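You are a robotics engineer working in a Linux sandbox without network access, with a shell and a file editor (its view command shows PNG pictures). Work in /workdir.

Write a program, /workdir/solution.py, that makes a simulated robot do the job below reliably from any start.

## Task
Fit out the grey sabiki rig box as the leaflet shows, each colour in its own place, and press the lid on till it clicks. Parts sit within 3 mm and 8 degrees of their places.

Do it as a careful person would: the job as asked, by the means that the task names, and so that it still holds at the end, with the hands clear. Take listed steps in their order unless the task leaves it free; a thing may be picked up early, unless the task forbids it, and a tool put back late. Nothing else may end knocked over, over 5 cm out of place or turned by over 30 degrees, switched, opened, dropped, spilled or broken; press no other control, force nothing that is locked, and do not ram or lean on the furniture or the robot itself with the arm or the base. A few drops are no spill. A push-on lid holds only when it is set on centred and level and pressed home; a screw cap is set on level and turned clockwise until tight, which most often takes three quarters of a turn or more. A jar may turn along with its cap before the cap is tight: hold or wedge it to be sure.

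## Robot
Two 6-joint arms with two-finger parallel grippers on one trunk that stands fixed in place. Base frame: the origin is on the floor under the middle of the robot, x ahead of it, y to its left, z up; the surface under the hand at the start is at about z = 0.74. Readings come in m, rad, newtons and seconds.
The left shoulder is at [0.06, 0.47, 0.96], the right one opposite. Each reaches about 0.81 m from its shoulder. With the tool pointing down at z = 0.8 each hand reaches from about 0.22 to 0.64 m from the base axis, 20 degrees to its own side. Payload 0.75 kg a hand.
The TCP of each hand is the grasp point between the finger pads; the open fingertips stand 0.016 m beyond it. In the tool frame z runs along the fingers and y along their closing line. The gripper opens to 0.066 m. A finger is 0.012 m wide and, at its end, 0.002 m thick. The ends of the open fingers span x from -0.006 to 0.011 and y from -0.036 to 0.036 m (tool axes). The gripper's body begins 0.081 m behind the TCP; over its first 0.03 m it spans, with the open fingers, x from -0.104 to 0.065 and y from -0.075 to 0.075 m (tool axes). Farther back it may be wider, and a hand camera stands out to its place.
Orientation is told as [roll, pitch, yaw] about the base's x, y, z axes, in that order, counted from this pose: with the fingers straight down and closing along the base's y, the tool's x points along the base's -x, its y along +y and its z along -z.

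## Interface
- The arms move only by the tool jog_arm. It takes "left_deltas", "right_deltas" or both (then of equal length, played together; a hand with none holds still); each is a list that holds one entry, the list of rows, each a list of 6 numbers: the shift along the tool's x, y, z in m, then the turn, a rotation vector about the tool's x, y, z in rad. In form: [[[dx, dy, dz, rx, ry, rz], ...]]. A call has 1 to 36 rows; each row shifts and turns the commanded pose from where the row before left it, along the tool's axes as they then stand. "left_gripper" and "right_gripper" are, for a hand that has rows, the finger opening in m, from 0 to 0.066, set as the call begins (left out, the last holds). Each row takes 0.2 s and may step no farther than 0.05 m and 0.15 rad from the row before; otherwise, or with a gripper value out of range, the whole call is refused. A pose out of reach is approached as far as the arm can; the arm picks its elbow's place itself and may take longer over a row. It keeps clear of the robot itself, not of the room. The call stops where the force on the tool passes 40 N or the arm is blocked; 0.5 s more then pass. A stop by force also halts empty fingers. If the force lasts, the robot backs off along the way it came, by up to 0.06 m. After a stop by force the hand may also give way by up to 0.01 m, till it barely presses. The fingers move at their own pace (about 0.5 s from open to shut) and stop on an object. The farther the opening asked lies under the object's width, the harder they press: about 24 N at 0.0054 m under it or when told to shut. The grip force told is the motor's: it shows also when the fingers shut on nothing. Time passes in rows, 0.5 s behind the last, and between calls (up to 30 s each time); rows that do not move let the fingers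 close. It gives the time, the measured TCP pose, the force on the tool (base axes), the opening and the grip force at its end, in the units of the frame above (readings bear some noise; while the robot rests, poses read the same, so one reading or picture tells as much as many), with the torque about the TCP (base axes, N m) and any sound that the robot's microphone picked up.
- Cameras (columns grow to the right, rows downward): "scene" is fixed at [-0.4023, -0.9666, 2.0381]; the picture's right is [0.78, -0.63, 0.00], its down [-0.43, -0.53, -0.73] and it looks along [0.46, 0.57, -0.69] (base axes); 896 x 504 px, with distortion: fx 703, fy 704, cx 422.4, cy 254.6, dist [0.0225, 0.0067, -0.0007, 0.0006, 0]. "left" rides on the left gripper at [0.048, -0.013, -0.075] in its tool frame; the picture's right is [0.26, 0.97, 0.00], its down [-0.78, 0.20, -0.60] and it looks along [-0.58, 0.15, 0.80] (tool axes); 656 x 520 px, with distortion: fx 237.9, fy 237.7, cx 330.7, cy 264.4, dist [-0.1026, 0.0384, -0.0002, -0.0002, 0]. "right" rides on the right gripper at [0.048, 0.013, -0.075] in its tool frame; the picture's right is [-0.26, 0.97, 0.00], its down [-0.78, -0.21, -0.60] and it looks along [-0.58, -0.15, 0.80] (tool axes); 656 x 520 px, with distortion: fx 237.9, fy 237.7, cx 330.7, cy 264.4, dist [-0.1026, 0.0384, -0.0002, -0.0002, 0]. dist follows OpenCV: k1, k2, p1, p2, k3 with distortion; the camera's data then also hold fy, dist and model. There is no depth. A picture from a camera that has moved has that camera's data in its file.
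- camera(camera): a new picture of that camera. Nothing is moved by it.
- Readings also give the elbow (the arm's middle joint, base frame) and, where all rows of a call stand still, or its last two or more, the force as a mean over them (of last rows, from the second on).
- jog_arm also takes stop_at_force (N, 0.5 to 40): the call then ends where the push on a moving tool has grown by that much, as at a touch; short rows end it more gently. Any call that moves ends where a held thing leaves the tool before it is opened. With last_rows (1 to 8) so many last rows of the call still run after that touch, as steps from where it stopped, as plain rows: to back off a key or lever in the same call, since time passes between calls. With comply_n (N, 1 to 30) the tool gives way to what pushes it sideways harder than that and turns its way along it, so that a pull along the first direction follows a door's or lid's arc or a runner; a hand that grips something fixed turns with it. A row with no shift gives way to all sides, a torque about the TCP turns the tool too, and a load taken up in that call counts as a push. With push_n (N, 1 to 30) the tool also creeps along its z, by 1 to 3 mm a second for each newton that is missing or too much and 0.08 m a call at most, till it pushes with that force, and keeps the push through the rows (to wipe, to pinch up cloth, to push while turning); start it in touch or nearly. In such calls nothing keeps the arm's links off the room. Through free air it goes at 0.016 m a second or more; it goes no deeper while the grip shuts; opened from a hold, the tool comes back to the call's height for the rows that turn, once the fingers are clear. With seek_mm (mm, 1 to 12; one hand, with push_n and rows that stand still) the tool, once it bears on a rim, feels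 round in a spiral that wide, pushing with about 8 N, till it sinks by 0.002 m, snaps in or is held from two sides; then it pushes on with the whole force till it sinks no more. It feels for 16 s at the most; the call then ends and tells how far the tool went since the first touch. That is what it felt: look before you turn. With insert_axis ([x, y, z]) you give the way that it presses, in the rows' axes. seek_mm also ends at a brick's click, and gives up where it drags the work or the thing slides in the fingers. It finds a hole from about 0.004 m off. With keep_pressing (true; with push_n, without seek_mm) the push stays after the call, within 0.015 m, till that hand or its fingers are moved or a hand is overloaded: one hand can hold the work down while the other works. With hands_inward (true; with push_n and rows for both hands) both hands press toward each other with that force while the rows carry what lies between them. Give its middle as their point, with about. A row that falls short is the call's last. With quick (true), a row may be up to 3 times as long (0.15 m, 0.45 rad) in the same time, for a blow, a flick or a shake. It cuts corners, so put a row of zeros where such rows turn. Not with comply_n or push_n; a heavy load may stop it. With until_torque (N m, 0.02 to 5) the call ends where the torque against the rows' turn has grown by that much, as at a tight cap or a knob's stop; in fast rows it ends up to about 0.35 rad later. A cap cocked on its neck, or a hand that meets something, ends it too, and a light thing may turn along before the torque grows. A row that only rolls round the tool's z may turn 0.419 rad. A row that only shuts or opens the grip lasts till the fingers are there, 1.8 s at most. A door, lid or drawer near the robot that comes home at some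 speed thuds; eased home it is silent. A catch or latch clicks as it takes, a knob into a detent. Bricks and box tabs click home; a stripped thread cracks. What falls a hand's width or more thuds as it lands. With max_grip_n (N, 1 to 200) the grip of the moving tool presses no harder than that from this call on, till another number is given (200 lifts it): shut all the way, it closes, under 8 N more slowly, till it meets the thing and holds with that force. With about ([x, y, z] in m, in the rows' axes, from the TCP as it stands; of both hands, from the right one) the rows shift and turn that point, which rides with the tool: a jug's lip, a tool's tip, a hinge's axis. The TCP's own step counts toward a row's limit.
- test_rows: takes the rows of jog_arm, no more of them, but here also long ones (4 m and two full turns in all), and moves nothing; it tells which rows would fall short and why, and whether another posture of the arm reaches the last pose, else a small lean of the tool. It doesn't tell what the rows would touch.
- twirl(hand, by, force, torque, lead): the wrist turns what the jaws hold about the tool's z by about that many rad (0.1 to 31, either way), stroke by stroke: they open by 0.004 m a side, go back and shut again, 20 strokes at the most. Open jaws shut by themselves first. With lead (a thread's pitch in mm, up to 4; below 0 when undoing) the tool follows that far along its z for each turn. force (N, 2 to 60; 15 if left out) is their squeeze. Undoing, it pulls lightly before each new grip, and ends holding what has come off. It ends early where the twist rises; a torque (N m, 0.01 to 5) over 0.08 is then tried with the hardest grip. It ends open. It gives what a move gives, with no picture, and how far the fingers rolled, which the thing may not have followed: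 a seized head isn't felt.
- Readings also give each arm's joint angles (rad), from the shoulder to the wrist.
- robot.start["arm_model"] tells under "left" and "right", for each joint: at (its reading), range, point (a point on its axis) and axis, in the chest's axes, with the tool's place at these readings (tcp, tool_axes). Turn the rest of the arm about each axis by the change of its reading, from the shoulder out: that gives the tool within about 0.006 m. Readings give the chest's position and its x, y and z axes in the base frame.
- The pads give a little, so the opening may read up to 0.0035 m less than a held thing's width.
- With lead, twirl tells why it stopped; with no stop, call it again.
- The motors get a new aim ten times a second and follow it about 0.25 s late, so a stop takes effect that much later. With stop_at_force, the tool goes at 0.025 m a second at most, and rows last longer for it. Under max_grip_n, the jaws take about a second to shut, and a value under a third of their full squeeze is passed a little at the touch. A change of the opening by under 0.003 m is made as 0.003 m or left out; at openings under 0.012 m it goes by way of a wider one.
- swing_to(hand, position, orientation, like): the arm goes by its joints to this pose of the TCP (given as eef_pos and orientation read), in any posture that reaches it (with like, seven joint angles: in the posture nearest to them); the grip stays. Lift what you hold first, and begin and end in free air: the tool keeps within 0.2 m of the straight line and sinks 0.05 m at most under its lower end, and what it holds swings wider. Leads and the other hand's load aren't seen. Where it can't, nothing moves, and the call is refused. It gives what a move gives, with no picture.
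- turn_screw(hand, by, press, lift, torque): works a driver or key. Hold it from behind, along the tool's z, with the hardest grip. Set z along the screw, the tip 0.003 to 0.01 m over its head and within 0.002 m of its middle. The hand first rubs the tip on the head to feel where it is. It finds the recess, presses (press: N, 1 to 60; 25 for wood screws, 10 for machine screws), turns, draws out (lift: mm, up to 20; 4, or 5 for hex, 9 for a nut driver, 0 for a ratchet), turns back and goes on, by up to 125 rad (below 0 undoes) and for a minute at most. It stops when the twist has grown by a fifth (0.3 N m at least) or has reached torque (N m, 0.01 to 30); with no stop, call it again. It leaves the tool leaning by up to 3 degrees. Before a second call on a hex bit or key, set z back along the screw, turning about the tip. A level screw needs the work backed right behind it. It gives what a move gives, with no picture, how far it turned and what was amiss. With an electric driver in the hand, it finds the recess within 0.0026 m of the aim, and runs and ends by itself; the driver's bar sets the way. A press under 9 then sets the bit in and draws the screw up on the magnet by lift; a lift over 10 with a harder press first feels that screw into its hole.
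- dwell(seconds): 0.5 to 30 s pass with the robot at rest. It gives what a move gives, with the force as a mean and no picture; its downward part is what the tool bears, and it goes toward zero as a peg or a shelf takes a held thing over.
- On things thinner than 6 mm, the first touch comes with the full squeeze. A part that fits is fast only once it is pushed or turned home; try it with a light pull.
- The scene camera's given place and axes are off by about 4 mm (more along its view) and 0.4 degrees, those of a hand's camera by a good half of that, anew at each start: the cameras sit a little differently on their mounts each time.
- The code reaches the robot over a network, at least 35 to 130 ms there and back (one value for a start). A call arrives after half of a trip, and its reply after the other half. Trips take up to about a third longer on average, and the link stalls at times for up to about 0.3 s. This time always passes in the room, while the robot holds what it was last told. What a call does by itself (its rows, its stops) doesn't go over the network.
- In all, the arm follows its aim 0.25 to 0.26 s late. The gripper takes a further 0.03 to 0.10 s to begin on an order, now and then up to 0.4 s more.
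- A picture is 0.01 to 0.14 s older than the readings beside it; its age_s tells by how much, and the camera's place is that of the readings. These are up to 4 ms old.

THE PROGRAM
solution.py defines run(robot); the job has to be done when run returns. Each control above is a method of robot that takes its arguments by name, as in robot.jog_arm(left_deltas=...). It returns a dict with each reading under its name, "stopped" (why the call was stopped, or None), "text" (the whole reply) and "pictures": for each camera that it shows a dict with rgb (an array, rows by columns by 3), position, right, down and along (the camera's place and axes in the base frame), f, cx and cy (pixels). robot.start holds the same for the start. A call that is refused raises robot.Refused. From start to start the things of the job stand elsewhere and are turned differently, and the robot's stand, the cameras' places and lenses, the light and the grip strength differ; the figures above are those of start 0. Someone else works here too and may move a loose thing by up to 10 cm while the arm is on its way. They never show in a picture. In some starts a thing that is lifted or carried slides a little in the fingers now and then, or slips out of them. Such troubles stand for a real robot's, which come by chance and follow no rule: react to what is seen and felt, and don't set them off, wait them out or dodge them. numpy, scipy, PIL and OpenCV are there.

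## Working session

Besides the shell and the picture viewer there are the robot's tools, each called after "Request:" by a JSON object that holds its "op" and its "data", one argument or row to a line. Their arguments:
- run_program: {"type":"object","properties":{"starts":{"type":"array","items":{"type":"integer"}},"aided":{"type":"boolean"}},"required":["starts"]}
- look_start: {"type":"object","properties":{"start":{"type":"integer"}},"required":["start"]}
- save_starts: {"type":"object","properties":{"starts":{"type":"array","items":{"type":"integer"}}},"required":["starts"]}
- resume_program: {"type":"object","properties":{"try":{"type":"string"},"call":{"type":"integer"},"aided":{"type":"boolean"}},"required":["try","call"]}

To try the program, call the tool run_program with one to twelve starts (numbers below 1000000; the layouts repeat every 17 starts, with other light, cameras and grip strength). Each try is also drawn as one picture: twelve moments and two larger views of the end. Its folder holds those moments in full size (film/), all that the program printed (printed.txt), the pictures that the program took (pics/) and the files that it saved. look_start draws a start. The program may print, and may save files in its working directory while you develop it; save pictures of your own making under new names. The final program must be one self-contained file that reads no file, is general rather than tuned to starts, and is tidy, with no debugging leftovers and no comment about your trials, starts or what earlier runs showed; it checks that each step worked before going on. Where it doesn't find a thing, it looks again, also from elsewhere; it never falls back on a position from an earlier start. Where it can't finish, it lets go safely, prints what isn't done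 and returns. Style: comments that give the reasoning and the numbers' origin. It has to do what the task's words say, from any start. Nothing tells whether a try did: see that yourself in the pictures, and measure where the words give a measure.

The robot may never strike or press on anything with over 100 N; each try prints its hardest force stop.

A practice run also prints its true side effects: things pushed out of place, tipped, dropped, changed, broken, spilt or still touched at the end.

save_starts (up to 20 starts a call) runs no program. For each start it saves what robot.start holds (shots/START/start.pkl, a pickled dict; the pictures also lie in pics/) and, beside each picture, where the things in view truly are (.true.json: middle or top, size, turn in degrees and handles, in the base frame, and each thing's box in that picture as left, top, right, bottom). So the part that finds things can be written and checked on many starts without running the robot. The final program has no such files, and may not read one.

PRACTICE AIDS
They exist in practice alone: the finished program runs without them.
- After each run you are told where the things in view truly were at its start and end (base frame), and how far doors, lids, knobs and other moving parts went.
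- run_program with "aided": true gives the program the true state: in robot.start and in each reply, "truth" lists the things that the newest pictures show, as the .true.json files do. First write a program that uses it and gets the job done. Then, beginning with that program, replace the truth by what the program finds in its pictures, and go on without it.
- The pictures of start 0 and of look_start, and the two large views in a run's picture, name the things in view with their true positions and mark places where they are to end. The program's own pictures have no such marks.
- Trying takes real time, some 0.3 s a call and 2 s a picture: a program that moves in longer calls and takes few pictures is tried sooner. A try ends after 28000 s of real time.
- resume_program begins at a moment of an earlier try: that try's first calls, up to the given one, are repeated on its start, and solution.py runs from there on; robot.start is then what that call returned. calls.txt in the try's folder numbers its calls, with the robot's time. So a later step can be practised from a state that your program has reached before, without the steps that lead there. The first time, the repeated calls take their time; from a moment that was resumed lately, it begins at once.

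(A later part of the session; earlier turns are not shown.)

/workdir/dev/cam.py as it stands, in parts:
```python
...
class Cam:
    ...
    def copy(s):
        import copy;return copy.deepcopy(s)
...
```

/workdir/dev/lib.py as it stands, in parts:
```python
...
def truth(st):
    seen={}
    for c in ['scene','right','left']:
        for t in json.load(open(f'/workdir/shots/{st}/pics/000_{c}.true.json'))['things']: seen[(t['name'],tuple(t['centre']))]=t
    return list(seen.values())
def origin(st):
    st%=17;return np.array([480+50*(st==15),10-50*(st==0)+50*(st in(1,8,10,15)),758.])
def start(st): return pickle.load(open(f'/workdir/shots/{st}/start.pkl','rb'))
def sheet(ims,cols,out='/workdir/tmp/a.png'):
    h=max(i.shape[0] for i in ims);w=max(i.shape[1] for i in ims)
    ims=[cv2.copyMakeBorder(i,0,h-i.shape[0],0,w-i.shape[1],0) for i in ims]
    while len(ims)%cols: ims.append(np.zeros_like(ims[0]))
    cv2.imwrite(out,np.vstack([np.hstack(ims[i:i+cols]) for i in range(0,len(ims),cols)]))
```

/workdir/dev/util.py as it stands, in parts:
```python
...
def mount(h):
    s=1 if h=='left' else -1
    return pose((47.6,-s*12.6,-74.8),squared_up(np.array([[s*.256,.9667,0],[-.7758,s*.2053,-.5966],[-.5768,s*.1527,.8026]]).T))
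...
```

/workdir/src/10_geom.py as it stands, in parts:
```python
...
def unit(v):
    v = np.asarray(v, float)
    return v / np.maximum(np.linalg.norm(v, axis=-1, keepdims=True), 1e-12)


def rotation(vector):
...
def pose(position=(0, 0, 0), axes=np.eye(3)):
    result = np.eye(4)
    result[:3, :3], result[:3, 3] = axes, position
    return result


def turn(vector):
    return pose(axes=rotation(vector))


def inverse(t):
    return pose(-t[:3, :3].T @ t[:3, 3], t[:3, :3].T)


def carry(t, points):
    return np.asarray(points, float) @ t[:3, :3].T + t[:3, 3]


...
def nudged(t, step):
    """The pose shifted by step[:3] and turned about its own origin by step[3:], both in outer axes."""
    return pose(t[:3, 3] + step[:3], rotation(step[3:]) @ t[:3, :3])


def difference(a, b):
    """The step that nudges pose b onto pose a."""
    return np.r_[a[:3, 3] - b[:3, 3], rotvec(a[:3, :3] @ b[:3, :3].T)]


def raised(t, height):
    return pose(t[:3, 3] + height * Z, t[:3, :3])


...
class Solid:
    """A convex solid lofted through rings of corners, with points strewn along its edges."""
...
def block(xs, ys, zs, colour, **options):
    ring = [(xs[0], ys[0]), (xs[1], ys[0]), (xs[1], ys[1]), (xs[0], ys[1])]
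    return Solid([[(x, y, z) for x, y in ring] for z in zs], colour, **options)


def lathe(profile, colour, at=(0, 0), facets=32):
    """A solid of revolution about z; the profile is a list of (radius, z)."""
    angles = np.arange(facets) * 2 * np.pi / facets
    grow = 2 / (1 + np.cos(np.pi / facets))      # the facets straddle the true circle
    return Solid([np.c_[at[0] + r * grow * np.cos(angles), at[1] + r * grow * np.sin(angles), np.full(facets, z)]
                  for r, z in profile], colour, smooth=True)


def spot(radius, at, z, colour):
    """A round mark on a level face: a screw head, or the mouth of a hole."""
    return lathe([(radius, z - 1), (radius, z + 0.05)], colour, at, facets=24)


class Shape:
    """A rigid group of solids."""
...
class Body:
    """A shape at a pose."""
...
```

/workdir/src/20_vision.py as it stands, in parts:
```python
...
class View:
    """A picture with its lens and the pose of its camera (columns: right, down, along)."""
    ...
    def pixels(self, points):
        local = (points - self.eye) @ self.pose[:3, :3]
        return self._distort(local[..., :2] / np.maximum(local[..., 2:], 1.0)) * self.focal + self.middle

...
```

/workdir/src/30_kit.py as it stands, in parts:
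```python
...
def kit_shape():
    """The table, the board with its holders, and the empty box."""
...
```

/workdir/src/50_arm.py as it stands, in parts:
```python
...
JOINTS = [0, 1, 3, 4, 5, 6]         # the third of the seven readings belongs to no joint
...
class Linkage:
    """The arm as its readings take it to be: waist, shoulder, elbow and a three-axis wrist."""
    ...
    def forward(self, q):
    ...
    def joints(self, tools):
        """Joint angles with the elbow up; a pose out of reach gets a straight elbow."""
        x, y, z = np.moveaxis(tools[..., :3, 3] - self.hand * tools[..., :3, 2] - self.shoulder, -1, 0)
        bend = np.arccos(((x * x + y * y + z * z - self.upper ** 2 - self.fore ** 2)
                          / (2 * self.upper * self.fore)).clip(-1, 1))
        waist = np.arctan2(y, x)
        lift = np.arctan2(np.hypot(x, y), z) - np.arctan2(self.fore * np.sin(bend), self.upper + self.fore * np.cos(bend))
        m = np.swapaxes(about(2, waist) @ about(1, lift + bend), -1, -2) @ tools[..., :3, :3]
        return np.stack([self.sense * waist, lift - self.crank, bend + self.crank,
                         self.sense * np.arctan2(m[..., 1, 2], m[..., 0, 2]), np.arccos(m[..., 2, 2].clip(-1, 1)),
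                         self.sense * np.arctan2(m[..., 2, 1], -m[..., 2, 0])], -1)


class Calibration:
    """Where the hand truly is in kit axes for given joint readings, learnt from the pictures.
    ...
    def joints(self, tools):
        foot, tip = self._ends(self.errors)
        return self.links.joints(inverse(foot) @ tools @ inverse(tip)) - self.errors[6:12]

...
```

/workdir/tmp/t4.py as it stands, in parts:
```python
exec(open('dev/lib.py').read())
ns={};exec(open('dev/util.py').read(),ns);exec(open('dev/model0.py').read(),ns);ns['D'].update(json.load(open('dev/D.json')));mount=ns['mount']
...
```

```bash
cd /workdir; cat > src/40_parts.py <<'E'
# ------------------------------------------------------------------ the parts
# A part's own axes have their origin in its middle and lie along the kit's once it is in place.

PAD = np.array([3.8, 0, 11])        # tool axes: the middle of a fingertip's last 10 mm
FULL_GRIP = 200


def spins(axis, count):
    return np.array([turn(axis * angle) for angle in np.arange(count) * 2 * np.pi / count])


def products(first, second):
    return (first[:, None] @ second).reshape(-1, 4, 4)


def step(x=0, y=0, z=0, about_x=0, about_y=0):
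    return np.array([x, y, z, about_x * DEG, about_y * DEG, 0])


class Berth:
    """A pose to set a part down in, with the way there as steps from that pose.

    The steps in 'aims' are lined up by camera in free air; those in 'slides' may touch walls.
    """

    def __init__(self, where, depth, aims=None, slides=None):
        self.pose, self.depth = where, depth
        self.aims = aims or [step(z=depth + 2.5)]
        self.slides = slides or ([step(z=depth - 5)] if depth > 8 else [])

    def at(self, where):
        return Berth(where, self.depth, self.aims, self.slides)


class Part(Body):
    """One thing of the kit: its shape, how it can be held and lie, and where it belongs."""

    def __init__(self, name, solids, berth, holds, turns=(), axis=None, homes=(), squeeze=FULL_GRIP, spare=0):
        super().__init__(Shape(solids), None)
        self.name, self.berth, self.axis, self.homes = name, berth, axis, list(homes)
        self.colour = solids[0].colour
        self.squeeze = squeeze          # N
        self.spare = spare              # mm it may be let fall when the fingers have no room at the very bottom
        self.relays = list(homes)       # where it can wait upright for another grip
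        self.host = None                # the part that it sits in
        self.half = np.abs(self.shape.corners).max(0)

        # Twins are the turns that leave the part looking the same.
        flips = np.eye(4)[None]
        for flip in turns:
            flips = products(flips, spins(flip, 2))
        self.twins = flips if axis is None else products(flips, spins(axis, 24))
        self.fine_twins = flips if axis is None else products(flips, spins(axis, 360))

        # A hold is a pad point, a closing line, a width and a cost; the hand may come from any side of it.
        grips = []
        for point, closing, _, _ in holds:
            first = pose(axes=np.c_[np.cross(Z, closing), closing, -Z])
            grips.append(pose(point) @ products(spins(closing, 48) @ first, spins(Z, 2)) @ pose(-PAD))
        self.grips = np.concatenate(grips)
        self.widths, self.grip_costs = np.repeat([hold[2:] for hold in holds], 96, axis=0).T

    @property
    def place(self):
        return self.berth.pose if self.host is None else self.host.pose @ self.berth.pose

    def twin_nearest(self, target, where):
        twins = target @ self.fine_twins
        return twins[np.einsum("nij,ij->n", twins[:, :3, :3], where[:3, :3]).argmax()]

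    def error(self, where, target):
        """Distance (mm) and angle (degrees) from a target."""
        off = difference(where, self.twin_nearest(target, where))
        return np.linalg.norm(off[:3]), np.linalg.norm(off[3:]) / DEG

    def rests(self):
        """The poses in which it can lie on a level top at the origin, twins left out."""
        found = []
        for vector in (0 * X, X, -X, Y, -Y, 2 * X):
            lying = turn(vector * np.pi / 2)
            up = lying[2, :3]
            footprint = np.sort(self.half[np.abs(up) < 0.5])
            height = -(self.shape.corners @ up).min()
            steady = footprint[0] > 0.2 * height and (height <= self.half.max() / 1.2 or up[2] > 0.5)
            if steady and not any((self.twins[:, :3, :3] @ up @ other[2, :3]).max() > 0.99 for other in found):
                found.append(raised(lying, height))
        return found


def plate(half, colour):
    return block(*[(-h, h) for h in half], colour)


def level(degrees):
    return np.array([np.cos(degrees * DEG), np.sin(degrees * DEG), 0])


# The rack and the short dividers have 0.6 mm of room along x. The box's front wall stands higher than
# the rib across from it, so they go down clear of that wall, are leant against it and slide down it.
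def along_front_wall(where, clear, high):
    aims = [step(x=clear, z=z) for z in sorted({high, 22 + 2.5}, reverse=True)]
    return Berth(where, 22, aims, [step(x=clear, z=18.5), step(x=-1.8, z=16.5), step(x=-1.8, z=10), step(x=-1.8, z=4)])


HOLES = {8: -31.5, 7: -9.5, 6: 12.5, 5: 34.5}       # the rack's holes along its length, by the sinker's radius
HOLE_DEPTH = 25


def make_rack():
    solids = [plate((14.9, 45.9, 15), (225, 198, 140))]
    solids += [spot(r + 0.9, (0, y), 15, (70, 55, 35)) for r, y in HOLES.items()]
    holds = [((0, y, z), X, 29.8, cost + abs(y) / 60) for y in (0, -15, 15) for z, cost in ((10.5, 0), (0, 0.5))]
    return Part("sinker rack", solids, along_front_wall(pose((BAY_X, 58, FLOOR_Z + 15)), 2.2, 24.5), holds, spare=4)


def make_sinker(radius, rack):
    solids = [lathe([(radius, -21.5), (radius, 12.5), (radius / 2, 16.5)], (105, 98, 95))]
    holds = [((0, 0, z), level(a), 2 * radius, cost) for a in range(0, 180, 15) for z, cost in ((8.5, 0), (0, 0.5))]
    berth = Berth(pose((0, HOLES[radius], 15 - HOLE_DEPTH + 21.5)), HOLE_DEPTH)
    sinker = Part(f"{2 * radius} mm sinker", solids, berth, holds, axis=Z, spare=4,
                  homes=[Berth(pose((STRIP_X, STRIP_YS[radius], 3 + 21.5)), 9)])
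    sinker.host = rack
    return sinker


def make_long_divider():
    # Its length leaves 0.6 mm at each end. So it goes in tipped: the low end first, with room
    # to spare, and the other follows while the first is kept against its wall.
    berth = Berth(pose((DIVIDER_X, 0, FLOOR_Z + 16)), 22, [step(y=-1.8, z=28.5, about_x=-2.2)],
                  [step(y=-1.8, z=21.5, about_x=-2.2), step(y=2.2, z=21.5, about_x=-2.2),
                   step(y=1.8, z=15), step(y=1, z=4)])
    holds = [((0, y, 9), X, 3, abs(y) / 60) for y in range(-45, 46, 15)]
    return Part("long divider", [plate((1.5, 107.4, 16), WHITE)], berth, holds, turns=(Z, X),
                homes=[Berth(pose((RAIL_X, RAIL_Y, 16)), 12)])


def make_short_divider(groove_y, clip_y):
    holds = [((0, 0, 12), Y, 3, 0), ((0, 0, 12), X, 29.8, 0.8)]
    return Part("short divider", [plate((14.9, 1.5, 17), WHITE)],
                along_front_wall(pose((BAY_X, groove_y, FLOOR_Z + 17)), 1.3, 35), holds, turns=(Z, X),
                homes=[Berth(pose((CLIP_X, clip_y, 17)), 12)], spare=6)


def make_carton():
    holds = [((0, 0, z), closing, width, cost) for closing, width in ((X, 28.4), (Y, 26.5))
             for z, cost in ((16.5, 0), (0, 0.3))]
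    return Part("snap carton", [plate((14.2, 13.25, 24), (135, 85, 60))], Berth(pose((BAY_X, -90.5, FLOOR_Z + 24)), 22),
                holds, turns=(Z,), squeeze=8)


def make_tube(name, colour, y):
    solids = [lathe([(10.5, -23.5), (10.5, 13.8)], colour), lathe([(11.1, 13.8), (11.1, 23.5)], colour)]
    holds = [((0, 0, z), level(a), width, cost) for a in range(0, 180, 15)
             for z, width, cost in ((18, 22.2, 0), (0, 21, 0.3))]
    return Part(f"{name} bead tube", solids, Berth(pose((BAY_X, y, FLOOR_Z + 23.5)), 12.5), holds, axis=Z, squeeze=15)


WINDERS = {"red": (190, 45, 40), "orange": (235, 115, 40), "yellow": (225, 190, 45), "green": (50, 135, 65),
           "teal": (25, 130, 130), "blue": (40, 85, 165), "purple": (115, 65, 160)}     # in the leaflet's order


def make_winder(name, slot_y):
    """A winder's own z is its axis, which lies along the box."""
    on_edge = rotation(X * np.pi / 2)
    solids = [lathe([(26.5, 2.2 * s), (26.5, 7.5 * s)], WINDERS[name], facets=48) for s in (-1, 1)]
    solids += [lathe([(25.9, -2.2), (25.9, 2.2)], (185, 180, 160)), lathe([(10.2, -7.55), (10.2, 7.55)], (215, 200, 180))]
    slots = {y: Berth(pose((WINDER_X, y, FLOOR_Z + 26.5), on_edge), 18) for y in SLOT_YS}
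    holds = [(17 * level(a), Z, 15, 0) for a in range(0, 360, 30)]
    holds += [((0, 0, 0), level(a), 53, 1) for a in range(0, 180, 15)]
    winder = Part(f"{name} winder", solids, slots[slot_y], holds, turns=(X,), axis=Z,
                  homes=[Berth(pose((STAND_X, y, 26.2), on_edge), 14) for y in STAND_YS])
    winder.relays += slots.values()
    return winder


def make_lid():
    solids = [block((-6.3, 6.3), (-39.4, 39.4), (23, 39), (95, 90, 88)), plate((53.4, 114.2, 23), (190, 165, 140))]
    holds = [((0, y, 32), X, 12.6, abs(y) / 40) for y in range(-30, 31, 10)]
    return Part("lid", solids, Berth(pose((0, 0, SHOULDER_Z + 23)), LIP_Z - SHOULDER_Z), holds, turns=(Z,))


def leaflet_steps():
    """The parts, in the groups and the order of the leaflet's steps 2 to 8."""
    rack = make_rack()
    return [[rack],
            [make_sinker(radius, rack) for radius in HOLES],
            [make_long_divider()],
            [make_short_divider(*ys) for ys in zip(GROOVE_YS, CLIP_YS)],
            [make_carton(), make_tube("pink", (240, 130, 155), RING_YS[1]), make_tube("green", (130, 205, 70), RING_YS[0])],
            # The far slots first: their winders change hands in a middle slot, which has to be free for that.
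            [make_winder(*pair) for pair in zip(WINDERS, SLOT_YS)][::-1],
            [make_lid()]]


def easel_shape():
    """The leaflet: an A3 card that leans back by 29.5 degrees, with its lower edge at the origin."""
    rings = [[(x + dx, y, z) for dx, y in ((0, -210), (0, 210), (3, 210), (3, -210))] for x, z in ((0, 0), (149, 263))]
    return Shape([Solid(rings, (250, 240, 225))])


E
python3 - <<'E'
s=open('/workdir/src/40_parts.py').read()
s=s.replace('''            first = pose(axes=np.c_[np.cross(Z, closing), closing, -Z])
''','''            first = pose(axes=np.c_[np.cross(Z, closing), closing, -Z] if closing[2] == 0 else np.c_[Y, Z, X])
''')
open('/workdir/src/40_parts.py','w').write(s)
E
cat >> src/50_arm.py <<'E'
def finger_shape(side):
    """A finger in tool axes with its tip on y = 0, from its outline in the hand's camera.

    Only its outer part is plain enough to be matched; the rest just hides what lies behind it.
    """
    def ring(z, x0, x1, y0, y1):
        return [(x0, side * y0, z), (x1, side * y0, z), (x1, side * y1, z), (x0, side * y1, z)]

    waist = ring(-18, -13.3, 15.6, 3.2, 15.6)
    return Shape([Solid([ring(15.7, -1.2, 8.8, 0, 1.1), waist], (0, 0, 0)),
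                  Solid([waist, ring(-52, -26, 23, 6.5, 31)], (0, 0, 0), drawn=False),
                  Solid([ring(-38, -20, 19, 5.5, 26), ring(-50, -26, 28, 6, 33), ring(-85, -26, 28, 6, 33)],
                        (0, 0, 0), drawn=False)])


FINGERS = {side: finger_shape(side) for side in (-1, 1)}
WIDE_OPEN = 66.0
TOOL_DOWN = np.diag([-1.0, 1.0, -1.0])


def eased(count):
    """Shares of a way that start and end gently."""
    share = np.arange(1, count + 1) / count
    return (share + share ** 2 * (3 - 2 * share)) / 2


class Arm:
    """One arm, moved in kit axes in spite of its soft, sticky joints.

    A joint rests anywhere within PLAY of its command plus a sag, and when it moves it trails by PLAY.
    So commands lead by that much. PLAY is from step tests; the sag is learnt anew at each move.
    """

    PLAY = 1e-3 * np.array([3.5, 17, 9, 1, 4.5, 3])
    LEAST_TURN = 0.012      # rad; the arm does not follow a smaller change of its commanded bearing

    def __init__(self, robot, side):
        self.robot, self.side = robot, side
        self.links = Linkage(robot.start, side)
        self.calibration = None
        self.sag = 1e-3 * np.array([0, 9, -3, 5, 4, 0])
        self.read(robot.start)
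        self.aim = self.links.forward(self.q - self.sag)        # the commanded pose, in the base frame
        told = pose(1000 * np.array(robot.start[side + "_eef_pos"]),
                    Rotation.from_euler("xyz", robot.start[side + "_orientation"]).as_matrix() @ TOOL_DOWN)
        self.mount = inverse(told) @ View(robot.start["pictures"][side]).told
        self.load = None        # the part in the fingers
        self.in_hand = None     # its pose in tool axes

    def read(self, reply):
        self.reply = reply
        self.q = np.array(reply[self.side + "_joint angles"])[JOINTS]
        self.gap = 1000 * reply[self.side + "_finger_gap"]

    @property
    def tool(self):
        return self.calibration.tool(self.q)

    def fingers(self, tool):
        return [Body(shape, tool @ pose(side * self.gap / 2 * Y)) for side, shape in FINGERS.items()]

    def swing(self, q):
        """Go to a posture by an absolute command, after which the commanded pose is known for sure."""
        aim = self.links.forward(q)
        angles = Rotation.from_matrix(aim[:3, :3] @ TOOL_DOWN).as_euler("xyz")
        self.read(self.robot.swing_to(hand=self.side, position=(aim[:3, 3] / 1000).tolist(),
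                                      orientation=angles.tolist(), like=np.insert(q, 2, 0).tolist()))
        self.aim = aim

    def send(self, aims, opening=None, **options):
        """Command these poses one after the other. Returns why the arm stopped short, or None."""
        rows, before = [], self.aim
        for aim in aims:
            way = difference(aim, before)
            count = int(max(np.linalg.norm(way[:3]) / 49, np.linalg.norm(way[3:]) / 0.147)) + 1
            for _ in range(count):
                rows.append(np.r_[way[:3] @ before[:3, :3] / 1000, way[3:] @ before[:3, :3]] / count)
                before = nudged(before, way / count)
        if opening is not None:
            options[self.side + "_gripper"] = float(np.clip(opening, 0, WIDE_OPEN)) / 1000
        for first in range(0, len(rows), 36):
            self.read(self.robot.jog_arm(**{self.side + "_deltas": [np.array(rows[first:first + 36]).tolist()]}, **options))
            if self.reply["stopped"]:
                self.aim = self.links.forward(self.q - self.sag)
                return self.reply["stopped"]
        self.aim = before
        return None

    def _leading(self, goal, now, command):
        """The joint command that brings the joints from now to the goal."""
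        return np.where(np.abs(goal - now) < 0.4e-3, command, goal - self.sag + self.PLAY * np.sign(goal - now))

    def _learn_sag(self, before, last_way):
        lag = self.q - self.links.joints(self.aim)
        moved = (np.abs(self.q - before) > 2.5e-3) & (last_way * (self.q - before) > 0)
        sag = np.where(moved, lag + self.PLAY * np.sign(last_way), self.sag.clip(lag - self.PLAY, lag + self.PLAY))
        self.sag += 0.7 * (sag - self.sag)

    def follow(self, tools, **options):
        """Go through these tool poses in free air, one a row."""
        before = now = self.q
        command, aims, way = self.links.joints(self.aim), [], np.zeros(6)
        for goal in self.calibration.joints(np.array(tools)):
            command = self._leading(goal, now, command)
            aims.append(self.links.forward(command))
            moving = np.abs(goal - now) >= 0.4e-3
            way, now = np.where(moving, goal - now, way), np.where(moving, goal, now)
        stopped = self.send(aims + aims[-1:], **options)
        if not stopped:
            self._learn_sag(before, way)
        return stopped

    def _aim_for(self, goal, point, now, aim):
        """The command that brings a point (tool axes) where the goal has it, and the joints expected of it."""
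        command = self.links.joints(aim)
        wanted = self.calibration.joints(goal)
        full = self.links.forward(self._leading(wanted, now, command))
        if np.linalg.norm(difference(full, aim)[3:]) > self.LEAST_TURN:
            return full, wanted
        # The bearing has to stay as commanded, so the first three joints make up for what the wrist does.
        target = carry(goal, point)
        for _ in range(5):
            free = self.links.forward(self._leading(self.calibration.joints(goal), now, command))
            shifted = pose(free[:3, 3] + self.links.hand * (aim[:3, 2] - free[:3, 2]), aim[:3, :3])
            middle = self.links.joints(shifted) + self.sag
            expected = now.clip(middle - self.PLAY, middle + self.PLAY)
            goal = pose(target - carry(self.calibration.tool(expected), point)) @ goal
        return shifted, expected

    def shift(self, goal, point=PAD, pace=8.0, touching=False, **options):
        """A short straight move, at about 'pace' mm a row."""
        before, way = self.q, difference(goal, self.tool)
        final, expected = self._aim_for(goal, point, before, self.aim)
        count = int(max(np.linalg.norm(way[:3]) / pace, np.linalg.norm(way[3:]) / 0.1)) + 1
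        # Joints that turn round first take up their play; that is done at once, the rest evenly.
        first = self._leading(before + 0.45e-3 * np.sign(expected - before) * (np.abs(expected - before) > 1e-3),
                              before, self.links.joints(self.aim))
        rest = difference(self.links.forward(first), final)
        if np.array_equal(final[:3, :3], self.aim[:3, :3]):
            rest = np.r_[rest[:3] + self.links.hand * (final - self.links.forward(first))[:3, 2], 0, 0, 0]
        aims = [nudged(final, (1 - share) * rest) for share in np.arange(1, count + 1) / count]
        stopped = self.send(aims + [final], **options)
        if not stopped and not touching:
            self._learn_sag(before, expected - before)
        return stopped

    def miss(self, goal, points):
        """The farthest that any of the points (tool axes) lies from where the goal has it: sideways, and in height."""
        off = carry(self.tool, points) - carry(goal, points)
        return np.linalg.norm(off[:, :2], axis=1).max(), np.abs(off[:, 2]).max()

    def settle(self, goal, points, within, tries=5):
        """Correct the pose by the joint readings till the points lie within so many mm of their goals."""
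        for _ in range(tries):
            sideways, height = self.miss(goal, points)
            if sideways <= within and height <= within + 0.8:
                return True
            self.shift(goal, points.mean(0))
        return self.miss(goal, points)[0] <= within

    def set_fingers(self, opening, **options):
        self.send([self.aim] * 2, opening, **options)


E
python3 - <<'E'
s=open('/workdir/src/50_arm.py').read()
s=s.replace('''        """Joint angles with the elbow up; a pose out of reach gets a straight elbow."""''','''        """Joint angles with the elbow up; for a pose out of reach, those with the elbow nearly straight."""''')
s=s.replace("(2 * self.upper * self.fore)).clip(-1, 1))","(2 * self.upper * self.fore)).clip(-1, 0.985))")
open('/workdir/src/50_arm.py','w').write(s)
E
cat > src/60_plan.py <<'E'
# ------------------------------------------------------------------ room for the hand

class Terrain:
    """The height of whatever stands on the table, on a grid of 1 mm in kit axes."""

    CORNER, SIZE = np.array([-320, -600]), (720, 1200)

    def __init__(self, bodies, base=None):
        self.heights = np.full(self.SIZE, TABLE_Z, np.float32) if base is None else base.heights.copy()
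        self._grown = {}
        for body in bodies:
            for solid in body.shape.solids:
                self._add(solid, body.pose)

    def _add(self, solid, where):
        corners = carry(where, solid.corners)[:, :2] - self.CORNER
        low, high = np.floor(corners.min(0)).clip(0, self.SIZE).astype(int), np.ceil(corners.max(0) + 1).clip(0, self.SIZE).astype(int)
        x, y = np.ogrid[low[0]:high[0], low[1]:high[1]]
        normals = solid.normals @ where[:3, :3].T
        offsets = solid.offsets + normals @ where[:3, 3] - normals[:, :2] @ self.CORNER
        top, bottom = np.full((x.size, y.size), np.inf), np.full((x.size, y.size), -np.inf)
        for (a, b, c), offset in zip(normals, offsets):
            # Steep faces are pushed out by a third of a cell, so that thin plates leave no gaps.
            limit = (offset + 0.3 * np.hypot(a, b) - a * x - b * y) / (c if abs(c) > 1e-6 else 1e-6)
            top, bottom = (top, np.maximum(bottom, limit)) if c < -1e-6 else (np.minimum(top, limit), bottom)
        patch = self.heights[low[0]:high[0], low[1]:high[1]]
        patch[:] = np.where(top > bottom, np.maximum(patch, top), patch)

    def grown(self, margin):
        if margin not in self._grown:
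            offsets = np.arange(-int(margin), int(margin) + 1)
            disc = (np.hypot(*np.meshgrid(offsets, offsets)) <= margin).astype(np.uint8)
            self._grown[margin] = cv2.dilate(self.heights, disc)
        return self._grown[margin]

    def under(self, points, margin):
        """The greatest height within the margin of each point."""
        cells = np.rint(points[..., :2] - self.CORNER).astype(np.int32)
        return self.grown(margin)[cells[..., 0].clip(0, self.SIZE[0] - 1), cells[..., 1].clip(0, self.SIZE[1] - 1)]

    def room(self, poses, points, margin):
        """For each pose, how far the points that it carries stay above the terrain."""
        placed = points.astype(np.float32) @ np.swapaxes(poses[:, :3, :3], 1, 2).astype(np.float32) + poses[:, None, :3, 3].astype(np.float32)
        return (placed[..., 2] - self.under(placed, margin)).min(1)


def finger_points(opening, width):
    """Points on both fingers when open, and on their tips when shut on this width."""
    points = []
    for back in (0, 2.5, 5, 8, 12, 17, 23, 30, 38, 47, 57, 68):
        xs = np.linspace(-1.2 - 0.36 * back, 8.8 + 0.2 * back + 6 * (back > 55), 4 + int(back > 10) + int(back > 25))
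        points += [(x, opening / 2 + 1.1 + 0.43 * back, 15.7 - back) for x in xs]
        points += [(x, width / 2 + 0.1 * back + 0.5, 15.7 - back) for x in xs[[0, -1]]]
    return np.vstack([points, np.multiply(points, [1, -1, 1])])


def body_points():
    """Points on the gripper's body as the robot's data give it, on the camera, and on the wrist."""
    points = [(x, y, -81) for x in np.linspace(-104, 65, 12) for y in np.linspace(-75, 75, 11)]
    points += [(x, y, -111) for x in (-104, 65) for y in np.linspace(-75, 75, 11)]
    points += [(x, y, z) for x, z in ((48, -73), (66, -60), (73, -70), (80, -80), (80, -111)) for y in np.linspace(-35, 35, 6)]
    points += [(60 * np.cos(a), 60 * np.sin(a), z) for a in np.arange(12) * np.pi / 6 for z in (-150, -200, -240)]
    return np.array(points)


BODY_POINTS = body_points()

# From roomy to tight: the gap at each side of the part, the gap around the fingers, and a cost.
FITS = ((7, 5, 0), (5, 3.5, 0.1), (3.5, 2.5, 0.3), (2.5, 1.5, 0.7), (2, 0.9, 1.5))
TRAVEL_Z = 72       # above all that stands on the board; the lid's handle is the highest at 62


def opening_for(width, gap):
    return min(max(width + 2 * gap, 13), WIDE_OPEN)     # the fingers reach less than 12 mm only by a detour


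def posture_cost(arm, tools):
    q = arm.calibration.joints(tools)
    low, high = arm.links.limits
    allowed = ((q > low + 0.12) & (q < high - 0.12)).all(1) & (q[:, 2] > 0.55) & (q[:, 4] > 0.3)
    # Near a straight elbow or wrist, small moves of the hand need large ones of the joints.
    cost = 4 * (0.9 - q[:, 2]).clip(0) ** 2 + 4 * (0.6 - q[:, 4]).clip(0) ** 2 + 0.02 * np.abs(q[:, 5])
    return np.where(allowed, cost, np.inf)


def rate(arm, terrain, tools, width, spare=0):
    """The cost of having the hand at each of these poses around a part, and the opening to use there."""
    cost = posture_cost(arm, tools) + 0.5 * (np.arccos(-tools[:, 2, 2].clip(-1, 1)) / (45 * DEG)) ** 2
    cost += 1.5 * (tools[:, 2, :3] @ arm.mount[:3, 2] + 0.75).clip(0) ** 2      # a camera that looks down sees best
    opening = np.zeros(len(tools))
    rows = np.flatnonzero(np.isfinite(cost))
    overhead = tools[rows].copy()
    overhead[:, 2, 3] = TRAVEL_Z + 55
    room = terrain.room(tools[rows], BODY_POINTS, 9)
    cost[rows] += np.where((room > 3) & np.isfinite(posture_cost(arm, overhead)), (1 - room / 20).clip(0) ** 2, np.inf)
    rows = np.flatnonzero(np.isfinite(cost))
    for gap, margin, price in FITS:
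        lifted = raised(np.eye(4), spare) @ tools[rows]
        fits = terrain.room(lifted, finger_points(opening_for(width, gap), width), margin) > 0.8
        cost[rows[fits]] += price
        opening[rows[fits]] = opening_for(width, gap)
        rows = rows[~fits]
    cost[rows] = np.inf
    return cost, opening


def rate_grips(arm, terrain, part, poses, spare=0):
    """The cost of each of the part's grips (columns) at each of its poses (rows)."""
    cost = np.full((len(poses), len(part.grips)), np.inf)
    ups = poses[:, 2, :3]
    # The hand comes straight down, so the fingers have to close about level, and it leans 60 degrees at most.
    fair = (ups @ part.grips[:, :3, 2].T < -0.49) & (np.abs(ups @ part.grips[:, :3, 1].T) < 0.3) & part.clear_grips
    for width in np.unique(part.widths):
        rows, columns = np.nonzero(fair & (part.widths == width))
        if len(rows):
            tools = poses[rows] @ part.grips[columns]
            keys = np.rint(tools[:, :3].reshape(-1, 12) * np.tile([200, 200, 200, 5], 3) + 0.123) @ np.sqrt(np.arange(2, 14) + 0.37)
            _, firsts, copies = np.unique(keys, return_index=True, return_inverse=True)
            cost[rows, columns] = rate(arm, terrain, tools[firsts], width, spare)[0][copies] + part.grip_costs[columns] / 2
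    return cost


def clear_grips(part):
    """Which grips keep the gripper's body 4 mm off the part itself."""
    points = BODY_POINTS @ np.swapaxes(part.grips[:, :3, :3], 1, 2) + part.grips[:, None, :3, 3]
    low, high = part.shape.corners.min(0) - 4, part.shape.corners.max(0) + 4
    near = ((points > low) & (points < high)).all(-1)
    inside = np.zeros_like(near)
    for solid in part.shape.solids:
        inside[near] |= (points[near] @ solid.normals.T - solid.offsets < 4).all(-1)
    return ~inside.any(1)


class Route:
    """The cheapest way of a part to its place: with one grip, or set down and taken anew up to twice."""

    REGRIP = 2.0

    def __init__(self, part, arms, terrain):
        self.part, self.arms, self.terrain = part, arms, terrain
        self.berths = [part.berth.at(where) for where in part.place @ part.twins]
        # A part from a holder keeps the bearing that it has there, which is the leaflet's.
        self.to_go = np.where(np.arange(len(self.berths)) > 0, 0.4 * bool(part.homes), 0.0)
        self.finals = len(self.berths)
        self.placing = self._rate(self.berths, part.spare)
        self.widened = False

    def _rate(self, berths, spare):
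        poses = np.array([berth.pose for berth in berths])
        return np.array([rate_grips(arm, self.terrain, self.part, poses, spare) for arm in self.arms])

    def _free_spots(self):
        """The four roomiest spots on the bare board."""
        bare = cv2.distanceTransform((np.abs(self.terrain.heights) < 0.5).astype(np.uint8), cv2.DIST_L2, 5)
        for _ in range(4):
            cell = np.unravel_index(bare.argmax(), bare.shape)
            yield np.r_[cell + Terrain.CORNER, 0], bare[cell]
            cv2.circle(bare, (int(cell[1]), int(cell[0])), 80, 0, -1)

    def _add_stops(self):
        part, stops = self.part, []
        for berth in part.relays:
            if self.terrain.under(berth.pose[:3, 3], 0) < berth.pose[2, 3] - 8:     # no other part sits there
                stops += [berth.at(where) for where in berth.pose @ part.twins]
        if not part.relays or part.host is not None:
            for spot_at, room in self._free_spots():
                stops += [Berth(pose(spot_at) @ spin @ rest, 0) for rest in part.rests() for spin in spins(Z, 24)
                          if np.linalg.norm((rest[:3, :3] @ part.half)[:2]) + 5 < room]
        self.widened = True
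        if not stops:
            return
        costs = self._rate(stops, 0)
        self.berths += stops
        self.placing = np.concatenate([self.placing, costs], 1)
        self.to_go = np.r_[self.to_go, np.full(len(stops), np.inf)]
        for _ in range(2):
            self.to_go[self.finals:] = self.REGRIP + (costs + self._onward()[:, None]).min((0, 2))

    def _onward(self):
        """For each arm and grip, the cost of all that follows the pick."""
        return (self.placing + self.to_go[:, None]).min(1)

    def pick(self, favoured=None):
        """The arm and the number of the grip to take the part with from where it is now, or None."""
        cost = self._rate([Berth(self.part.pose, 0)], 0)[:, 0]
        if favoured is not None:
            cost[self.arms.index(favoured[0]), favoured[1]] -= 0.5
        if (cost + self._onward()).min() > self.REGRIP + 0.5 and not self.widened:
            self._add_stops()
        total = cost + self._onward()
        arm, grip = np.unravel_index(total.argmin(), total.shape)
        self.cost = total.min()
        return (self.arms[arm], grip) if np.isfinite(total.min()) else None

    def berth_for(self, arm, in_hand, width):
        """The berth to bring the part to as it sits in the hand, and whether that is its place; or None."""
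        tools = np.array([berth.pose for berth in self.berths]) @ inverse(in_hand)
        total = self.to_go.copy()
        for rows, spare in ((slice(self.finals), self.part.spare), (slice(self.finals, None), 0)):
            total[rows] += rate(arm, self.terrain, tools[rows], width, spare)[0]
        total[(tools[:, 2, 2] > -0.45) | (np.abs(tools[:, 2, 1]) > 0.3)] = np.inf
        if np.isfinite(total.min()):
            return self.berths[total.argmin()], total.argmin() < self.finals
        if not self.widened:
            self._add_stops()
            return self.berth_for(arm, in_hand, width)
        return None


E
cat > tmp/t5.py <<'E'
exec(open('dev/lib.py').read())
class Rob: pass
EAS={0:(160.7,11.5,-2.7),1:(146.5,75,-1),2:(160,-32,-6.7),3:(185.7,17.9,-12.6),4:(182,40.6,-1.5),5:(166.5,100.6,-3.6),6:(159.6,39,9),7:(159.4,73.7,-2),8:(161.7,-15.7,-2.7),9:(162,-57,0),10:(176,32,5),11:(145.8,74,3.9),12:(166,-32.7,-2.1),13:(148,-71,-3.9),14:(179,5,6.3),15:(158,-70,-7.8),16:(160.5,72.9,4.2)}
def true_pose(p,st,T):
    if p.name=='lid': return pose((-25,-255,23),rotation(Z*np.pi/2*(st==14)))
    if 'winder' in p.name: return p.homes[['yellow','blue','red','purple','green','orange','teal'].index(p.name.split()[0])].pose
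    if p.homes: return p.homes[0].pose
    t=[t for t in T if t['name']==p.name][0];c=np.array(t['centre'])*1000-origin(st);R=rotation(Z*(t['yaw']+90)*DEG)
    if t['tilt']>45: R=R@rotation(X*np.pi/2)
    return pose(c,R)
if __name__=='__main__':
  K=Body(kit_shape())
  for st in map(int,sys.argv[1:]):
    r=Rob();r.start=start(st);arms=[Arm(r,h) for h in('left','right')];T=truth(st)
    for a in arms: a.calibration=Calibration(a.links,pose(origin(st)),a.q)
    e=EAS[st];base=Terrain([K,Body(easel_shape(),pose((e[0],e[1],-17),rotation(Z*e[2]*DEG)))])
    P=[p for g in leaflet_steps() for p in g]
    for p in P: p.pose=true_pose(p,st,T);p.clear_grips=clear_grips(p)
    print('start',st)
    for p in P:
        t=time.time();s=''
        ter=Terrain([o for o in P if o is not p],base);R=Route(p,arms,ter)
        for leg in range(4):
            c=R.pick()
            if c is None: s+=' NONE';break
            a,g=c;T0=p.pose@p.grips[g];b,fin=R.berth_for(a,inverse(p.grips[g]),p.widths[g]);T1=b.pose@p.grips[g]
            d=lambda T,sp:'t%.0f%s e%.2f o%.0f'%(np.arccos(-T[2,2].clip(-1,1))/DEG,'u' if T[2,0]>0 else 'd',a.calibration.joints(T)[2],rate(a,ter,T[None],p.widths[g],sp)[1][0])
            s+=' | %s %.1f w%.0f c%.1f %s > %s'%(a.side[0],R.cost,p.widths[g],p.grip_costs[g],d(T0,0),d(T1,p.spare*fin))+('' if fin else str(b.pose[:3,3].round()));p.pose=b.pose
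            if fin: break
        p.pose=p.place
        print('  %-16s %.1fs'%(p.name,time.time()-t),s)
E
python3 tmp/t5.py 2 15 0
```

```text
start 2
  sinker rack      0.1s  | l 0.0 w30 c0.0 t0d e1.33 o44 > t0d e0.95 o44
  16 mm sinker     0.1s  | l 0.1 w16 c0.0 t8d e2.26 o30 > t8d e0.96 o30
  14 mm sinker     0.1s  | l 0.0 w14 c0.0 t0d e1.97 o28 > t0d e0.88 o28
  12 mm sinker     0.1s  | l 0.0 w12 c0.0 t0d e2.26 o26 > t0d e1.02 o26
  10 mm sinker     0.1s  | l 0.0 w10 c0.0 t0d e2.08 o24 > t0d e1.14 o24
  long divider     0.1s  | r 0.3 w3 c0.0 t23u e1.27 o17 > t23u e0.89 o17
  short divider    0.1s  NONE
  short divider    0.1s  | r 0.0 w3 c0.0 t0d e1.37 o17 > t0d e0.91 o17
  snap carton      0.1s  | r 0.0 w28 c0.0 t0d e1.69 o42 > t0d e1.02 o42
  pink bead tube   0.1s  | l 0.4 w22 c0.0 t23u e0.83 o36 > t23u e0.94 o36
  green bead tube  0.1s  | r 0.1 w22 c0.0 t8u e1.76 o36 > t8u e0.79 o36
  purple winder    0.8s  | l 2.6 w15 c0.0 t8u e1.48 o29 > t37u e0.84 o29[ 20. -30.  28.] | r 0.2 w15 c0.0 t22u e0.89 o29 > t7d e0.86 o29
  blue winder      0.5s  | l 2.7 w15 c0.0 t7u e1.62 o29 > t22u e0.84 o29[20.  0. 28.] | r 0.5 w15 c0.0 t30u e0.82 o29 > t15u e0.95 o25
  teal winder      0.2s  | l 0.9 w15 c0.0 t7d e1.90 o29 > t38u e0.86 o25
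  green winder     0.2s  | l 0.6 w15 c0.0 t22u e2.07 o29 > t22u e0.82 o25
  yellow winder    0.2s  | l 0.3 w15 c0.0 t15u e1.61 o29 > t15u e0.88 o25
  orange winder    0.2s  | l 0.2 w15 c0.0 t7d e1.89 o29 > t7d e0.86 o25
  red winder       0.2s  | l 0.2 w15 c0.0 t7d e1.64 o29 > t7d e0.99 o25
  lid              0.1s  | r 0.4 w13 c0.0 t22u e1.37 o27 > t22u e0.77 o27
start 15
  sinker rack      0.1s  | l 0.0 w30 c0.0 t0d e1.54 o44 > t0d e0.93 o44
  16 mm sinker     0.1s  | l 0.0 w16 c0.0 t8d e2.20 o30 > t8d e0.97 o30
  14 mm sinker     0.1s  | l 0.0 w14 c0.0 t0d e1.94 o28 > t0d e0.85 o28
  12 mm sinker     0.1s  | l 0.0 w12 c0.0 t0d e2.16 o26 > t0d e0.98 o26
  10 mm sinker     0.1s  | l 0.0 w10 c0.0 t0d e2.03 o24 > t0d e1.09 o24
  long divider     0.1s  NONE
  short divider    0.2s  NONE
  short divider    0.1s  | r 0.4 w3 c0.0 t22u e1.23 o17 > t22u e0.78 o17
  snap carton      0.1s  | r 0.3 w28 c0.0 t15u e1.16 o42 > t15u e0.75 o42
  pink bead tube   0.2s  | l 0.3 w22 c0.0 t15u e0.97 o36 > t15u e0.78 o36
  green bead tube  0.2s  | l 0.5 w22 c0.0 t30u e0.89 o36 > t30u e0.92 o36
  purple winder    0.6s  | l 3.8 w15 c0.0 t22u e1.91 o29 > t37u e0.74 o25[ 20. -60.  28.] | r 0.9 w15 c0.0 t45u e0.82 o29 > t30u e0.75 o29
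  blue winder      0.2s  | l 1.0 w15 c0.0 t7d e1.46 o29 > t38u e0.74 o25
  teal winder      0.2s  | l 0.8 w15 c0.0 t0u e1.59 o29 > t30u e0.82 o25
  green winder     0.2s  | l 0.6 w15 c0.0 t22u e1.96 o29 > t22u e0.87 o25
  yellow winder    0.2s  | l 0.3 w15 c0.0 t15u e1.57 o29 > t15u e0.89 o25
  orange winder    0.2s  | l 0.2 w15 c0.0 t7d e1.74 o29 > t7d e0.80 o25
  red winder       0.2s  | l 0.2 w15 c0.0 t7d e1.54 o29 > t7d e0.91 o25
  lid              0.1s  | r 1.9 w13 c0.8 t45u e1.64 o27 > t45u e0.72 o27
start 0
  sinker rack      0.1s  | l 0.1 w30 c0.0 t8u e1.14 o44 > t8u e0.85 o44
  16 mm sinker     0.2s  | l 0.2 w16 c0.0 t15u e2.21 o30 > t15u e0.81 o30
  14 mm sinker     0.2s  | l 0.2 w14 c0.0 t8d e1.91 o28 > t8d e0.74 o28
  12 mm sinker     0.2s  | l 0.1 w12 c0.0 t7d e2.25 o26 > t7d e0.93 o26
  10 mm sinker     0.2s  | l 0.0 w10 c0.0 t0d e1.93 o24 > t0d e0.83 o24
  long divider     0.1s  | r 0.1 w3 c0.0 t8u e1.26 o17 > t8u e0.87 o17
  short divider    0.1s  NONE
  short divider    0.1s  | r 0.0 w3 c0.0 t0d e1.59 o17 > t0d e1.19 o17
  snap carton      0.7s  NONE
  pink bead tube   0.2s  | r 0.0 w22 c0.0 t0d e2.09 o36 > t0d e1.06 o36
  green bead tube  0.2s  | r 0.0 w22 c0.0 t8d e0.89 o36 > t8d e1.09 o36
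  purple winder    0.9s  | l 2.5 w15 c0.0 t0u e1.48 o29 > t30u e0.79 o29[20. 30. 28.] | r 0.2 w15 c0.0 t22u e0.86 o29 > t7d e1.09 o29
  blue winder      0.7s  | l 2.6 w15 c0.0 t0u e1.24 o29 > t30u e0.79 o29[20. 30. 28.] | r 0.3 w15 c0.0 t22u e0.82 o29 > t7d e0.99 o25
  teal winder      0.5s  | l 2.7 w15 c0.0 t0u e1.71 o29 > t30u e0.79 o29[20. 30. 28.] | r 0.4 w15 c0.0 t22u e0.82 o29 > t7d e0.79 o25
  green winder     0.6s  | l 2.8 w15 c0.0 t7u e1.76 o29 > t22u e0.91 o29[20. 60. 28.] | r 0.6 w15 c0.0 t30u e0.73 o29 > t15u e0.88 o25
  yellow winder    0.1s  | l 0.7 w15 c0.0 t30u e1.61 o29 > t30u e0.79 o25
  orange winder    0.1s  | l 0.5 w15 c0.0 t22u e2.04 o29 > t22u e0.89 o25
  red winder       0.1s  | l 0.3 w15 c0.0 t15d e1.64 o29 > t15d e0.90 o25
  lid              0.1s  | r 0.2 w13 c0.0 t15u e1.60 o27 > t15u e0.93 o27
```

```bash
cd /workdir; cat > tmp/t6.py <<'E'
exec(open('dev/lib.py').read())
ims=[]
for st,h in((13,'left'),(7,'left'),(15,'left'),(16,'left'),(5,'left'),(14,'left'),(16,'right'),(12,'left')):
    S=start(st);v=View(S['pictures']['scene']);T=pose(1000*np.array(S[h+'_eef_pos']),Rotation.from_euler('xyz',S[h+'_orientation']).as_matrix()@TOOL_DOWN)
    c=carry(T,(-10,0,-90));w=unit(c-v.eye);x=unit(np.cross(w,Z));y=np.cross(w,x);g=np.linspace(-130,130,480)
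    p=v.pixels(c+g[None,:,None]*x+g[:,None,None]*y).astype(np.float32)
    im=((cv2.remap(v.rgb,p[...,0],p[...,1],cv2.INTER_CUBIC).clip(0,255)/255)**.5*255).astype(np.uint8)[:,:,::-1].copy()
    def px(P):
        d=carry(T,P)-v.eye;d=d/(d@w)*np.linalg.norm(c-v.eye);return int((d@x+130)*480/260),int((d@y+130)*480/260)
    R=[(-104,-75),(65,-75),(65,75),(-104,75)]
    for i in range(4): cv2.line(im,px((*R[i],-81)),px((*R[i-1],-81)),(0,255,0))
    cv2.circle(im,px((0,0,0)),3,(0,0,255));cv2.circle(im,px((48,-13 if h=='left' else 13,-75)),3,(255,0,0));ims.append(im)
sheet(ims,4)
E
python3 tmp/t6.py
```

```text
(no output)
```

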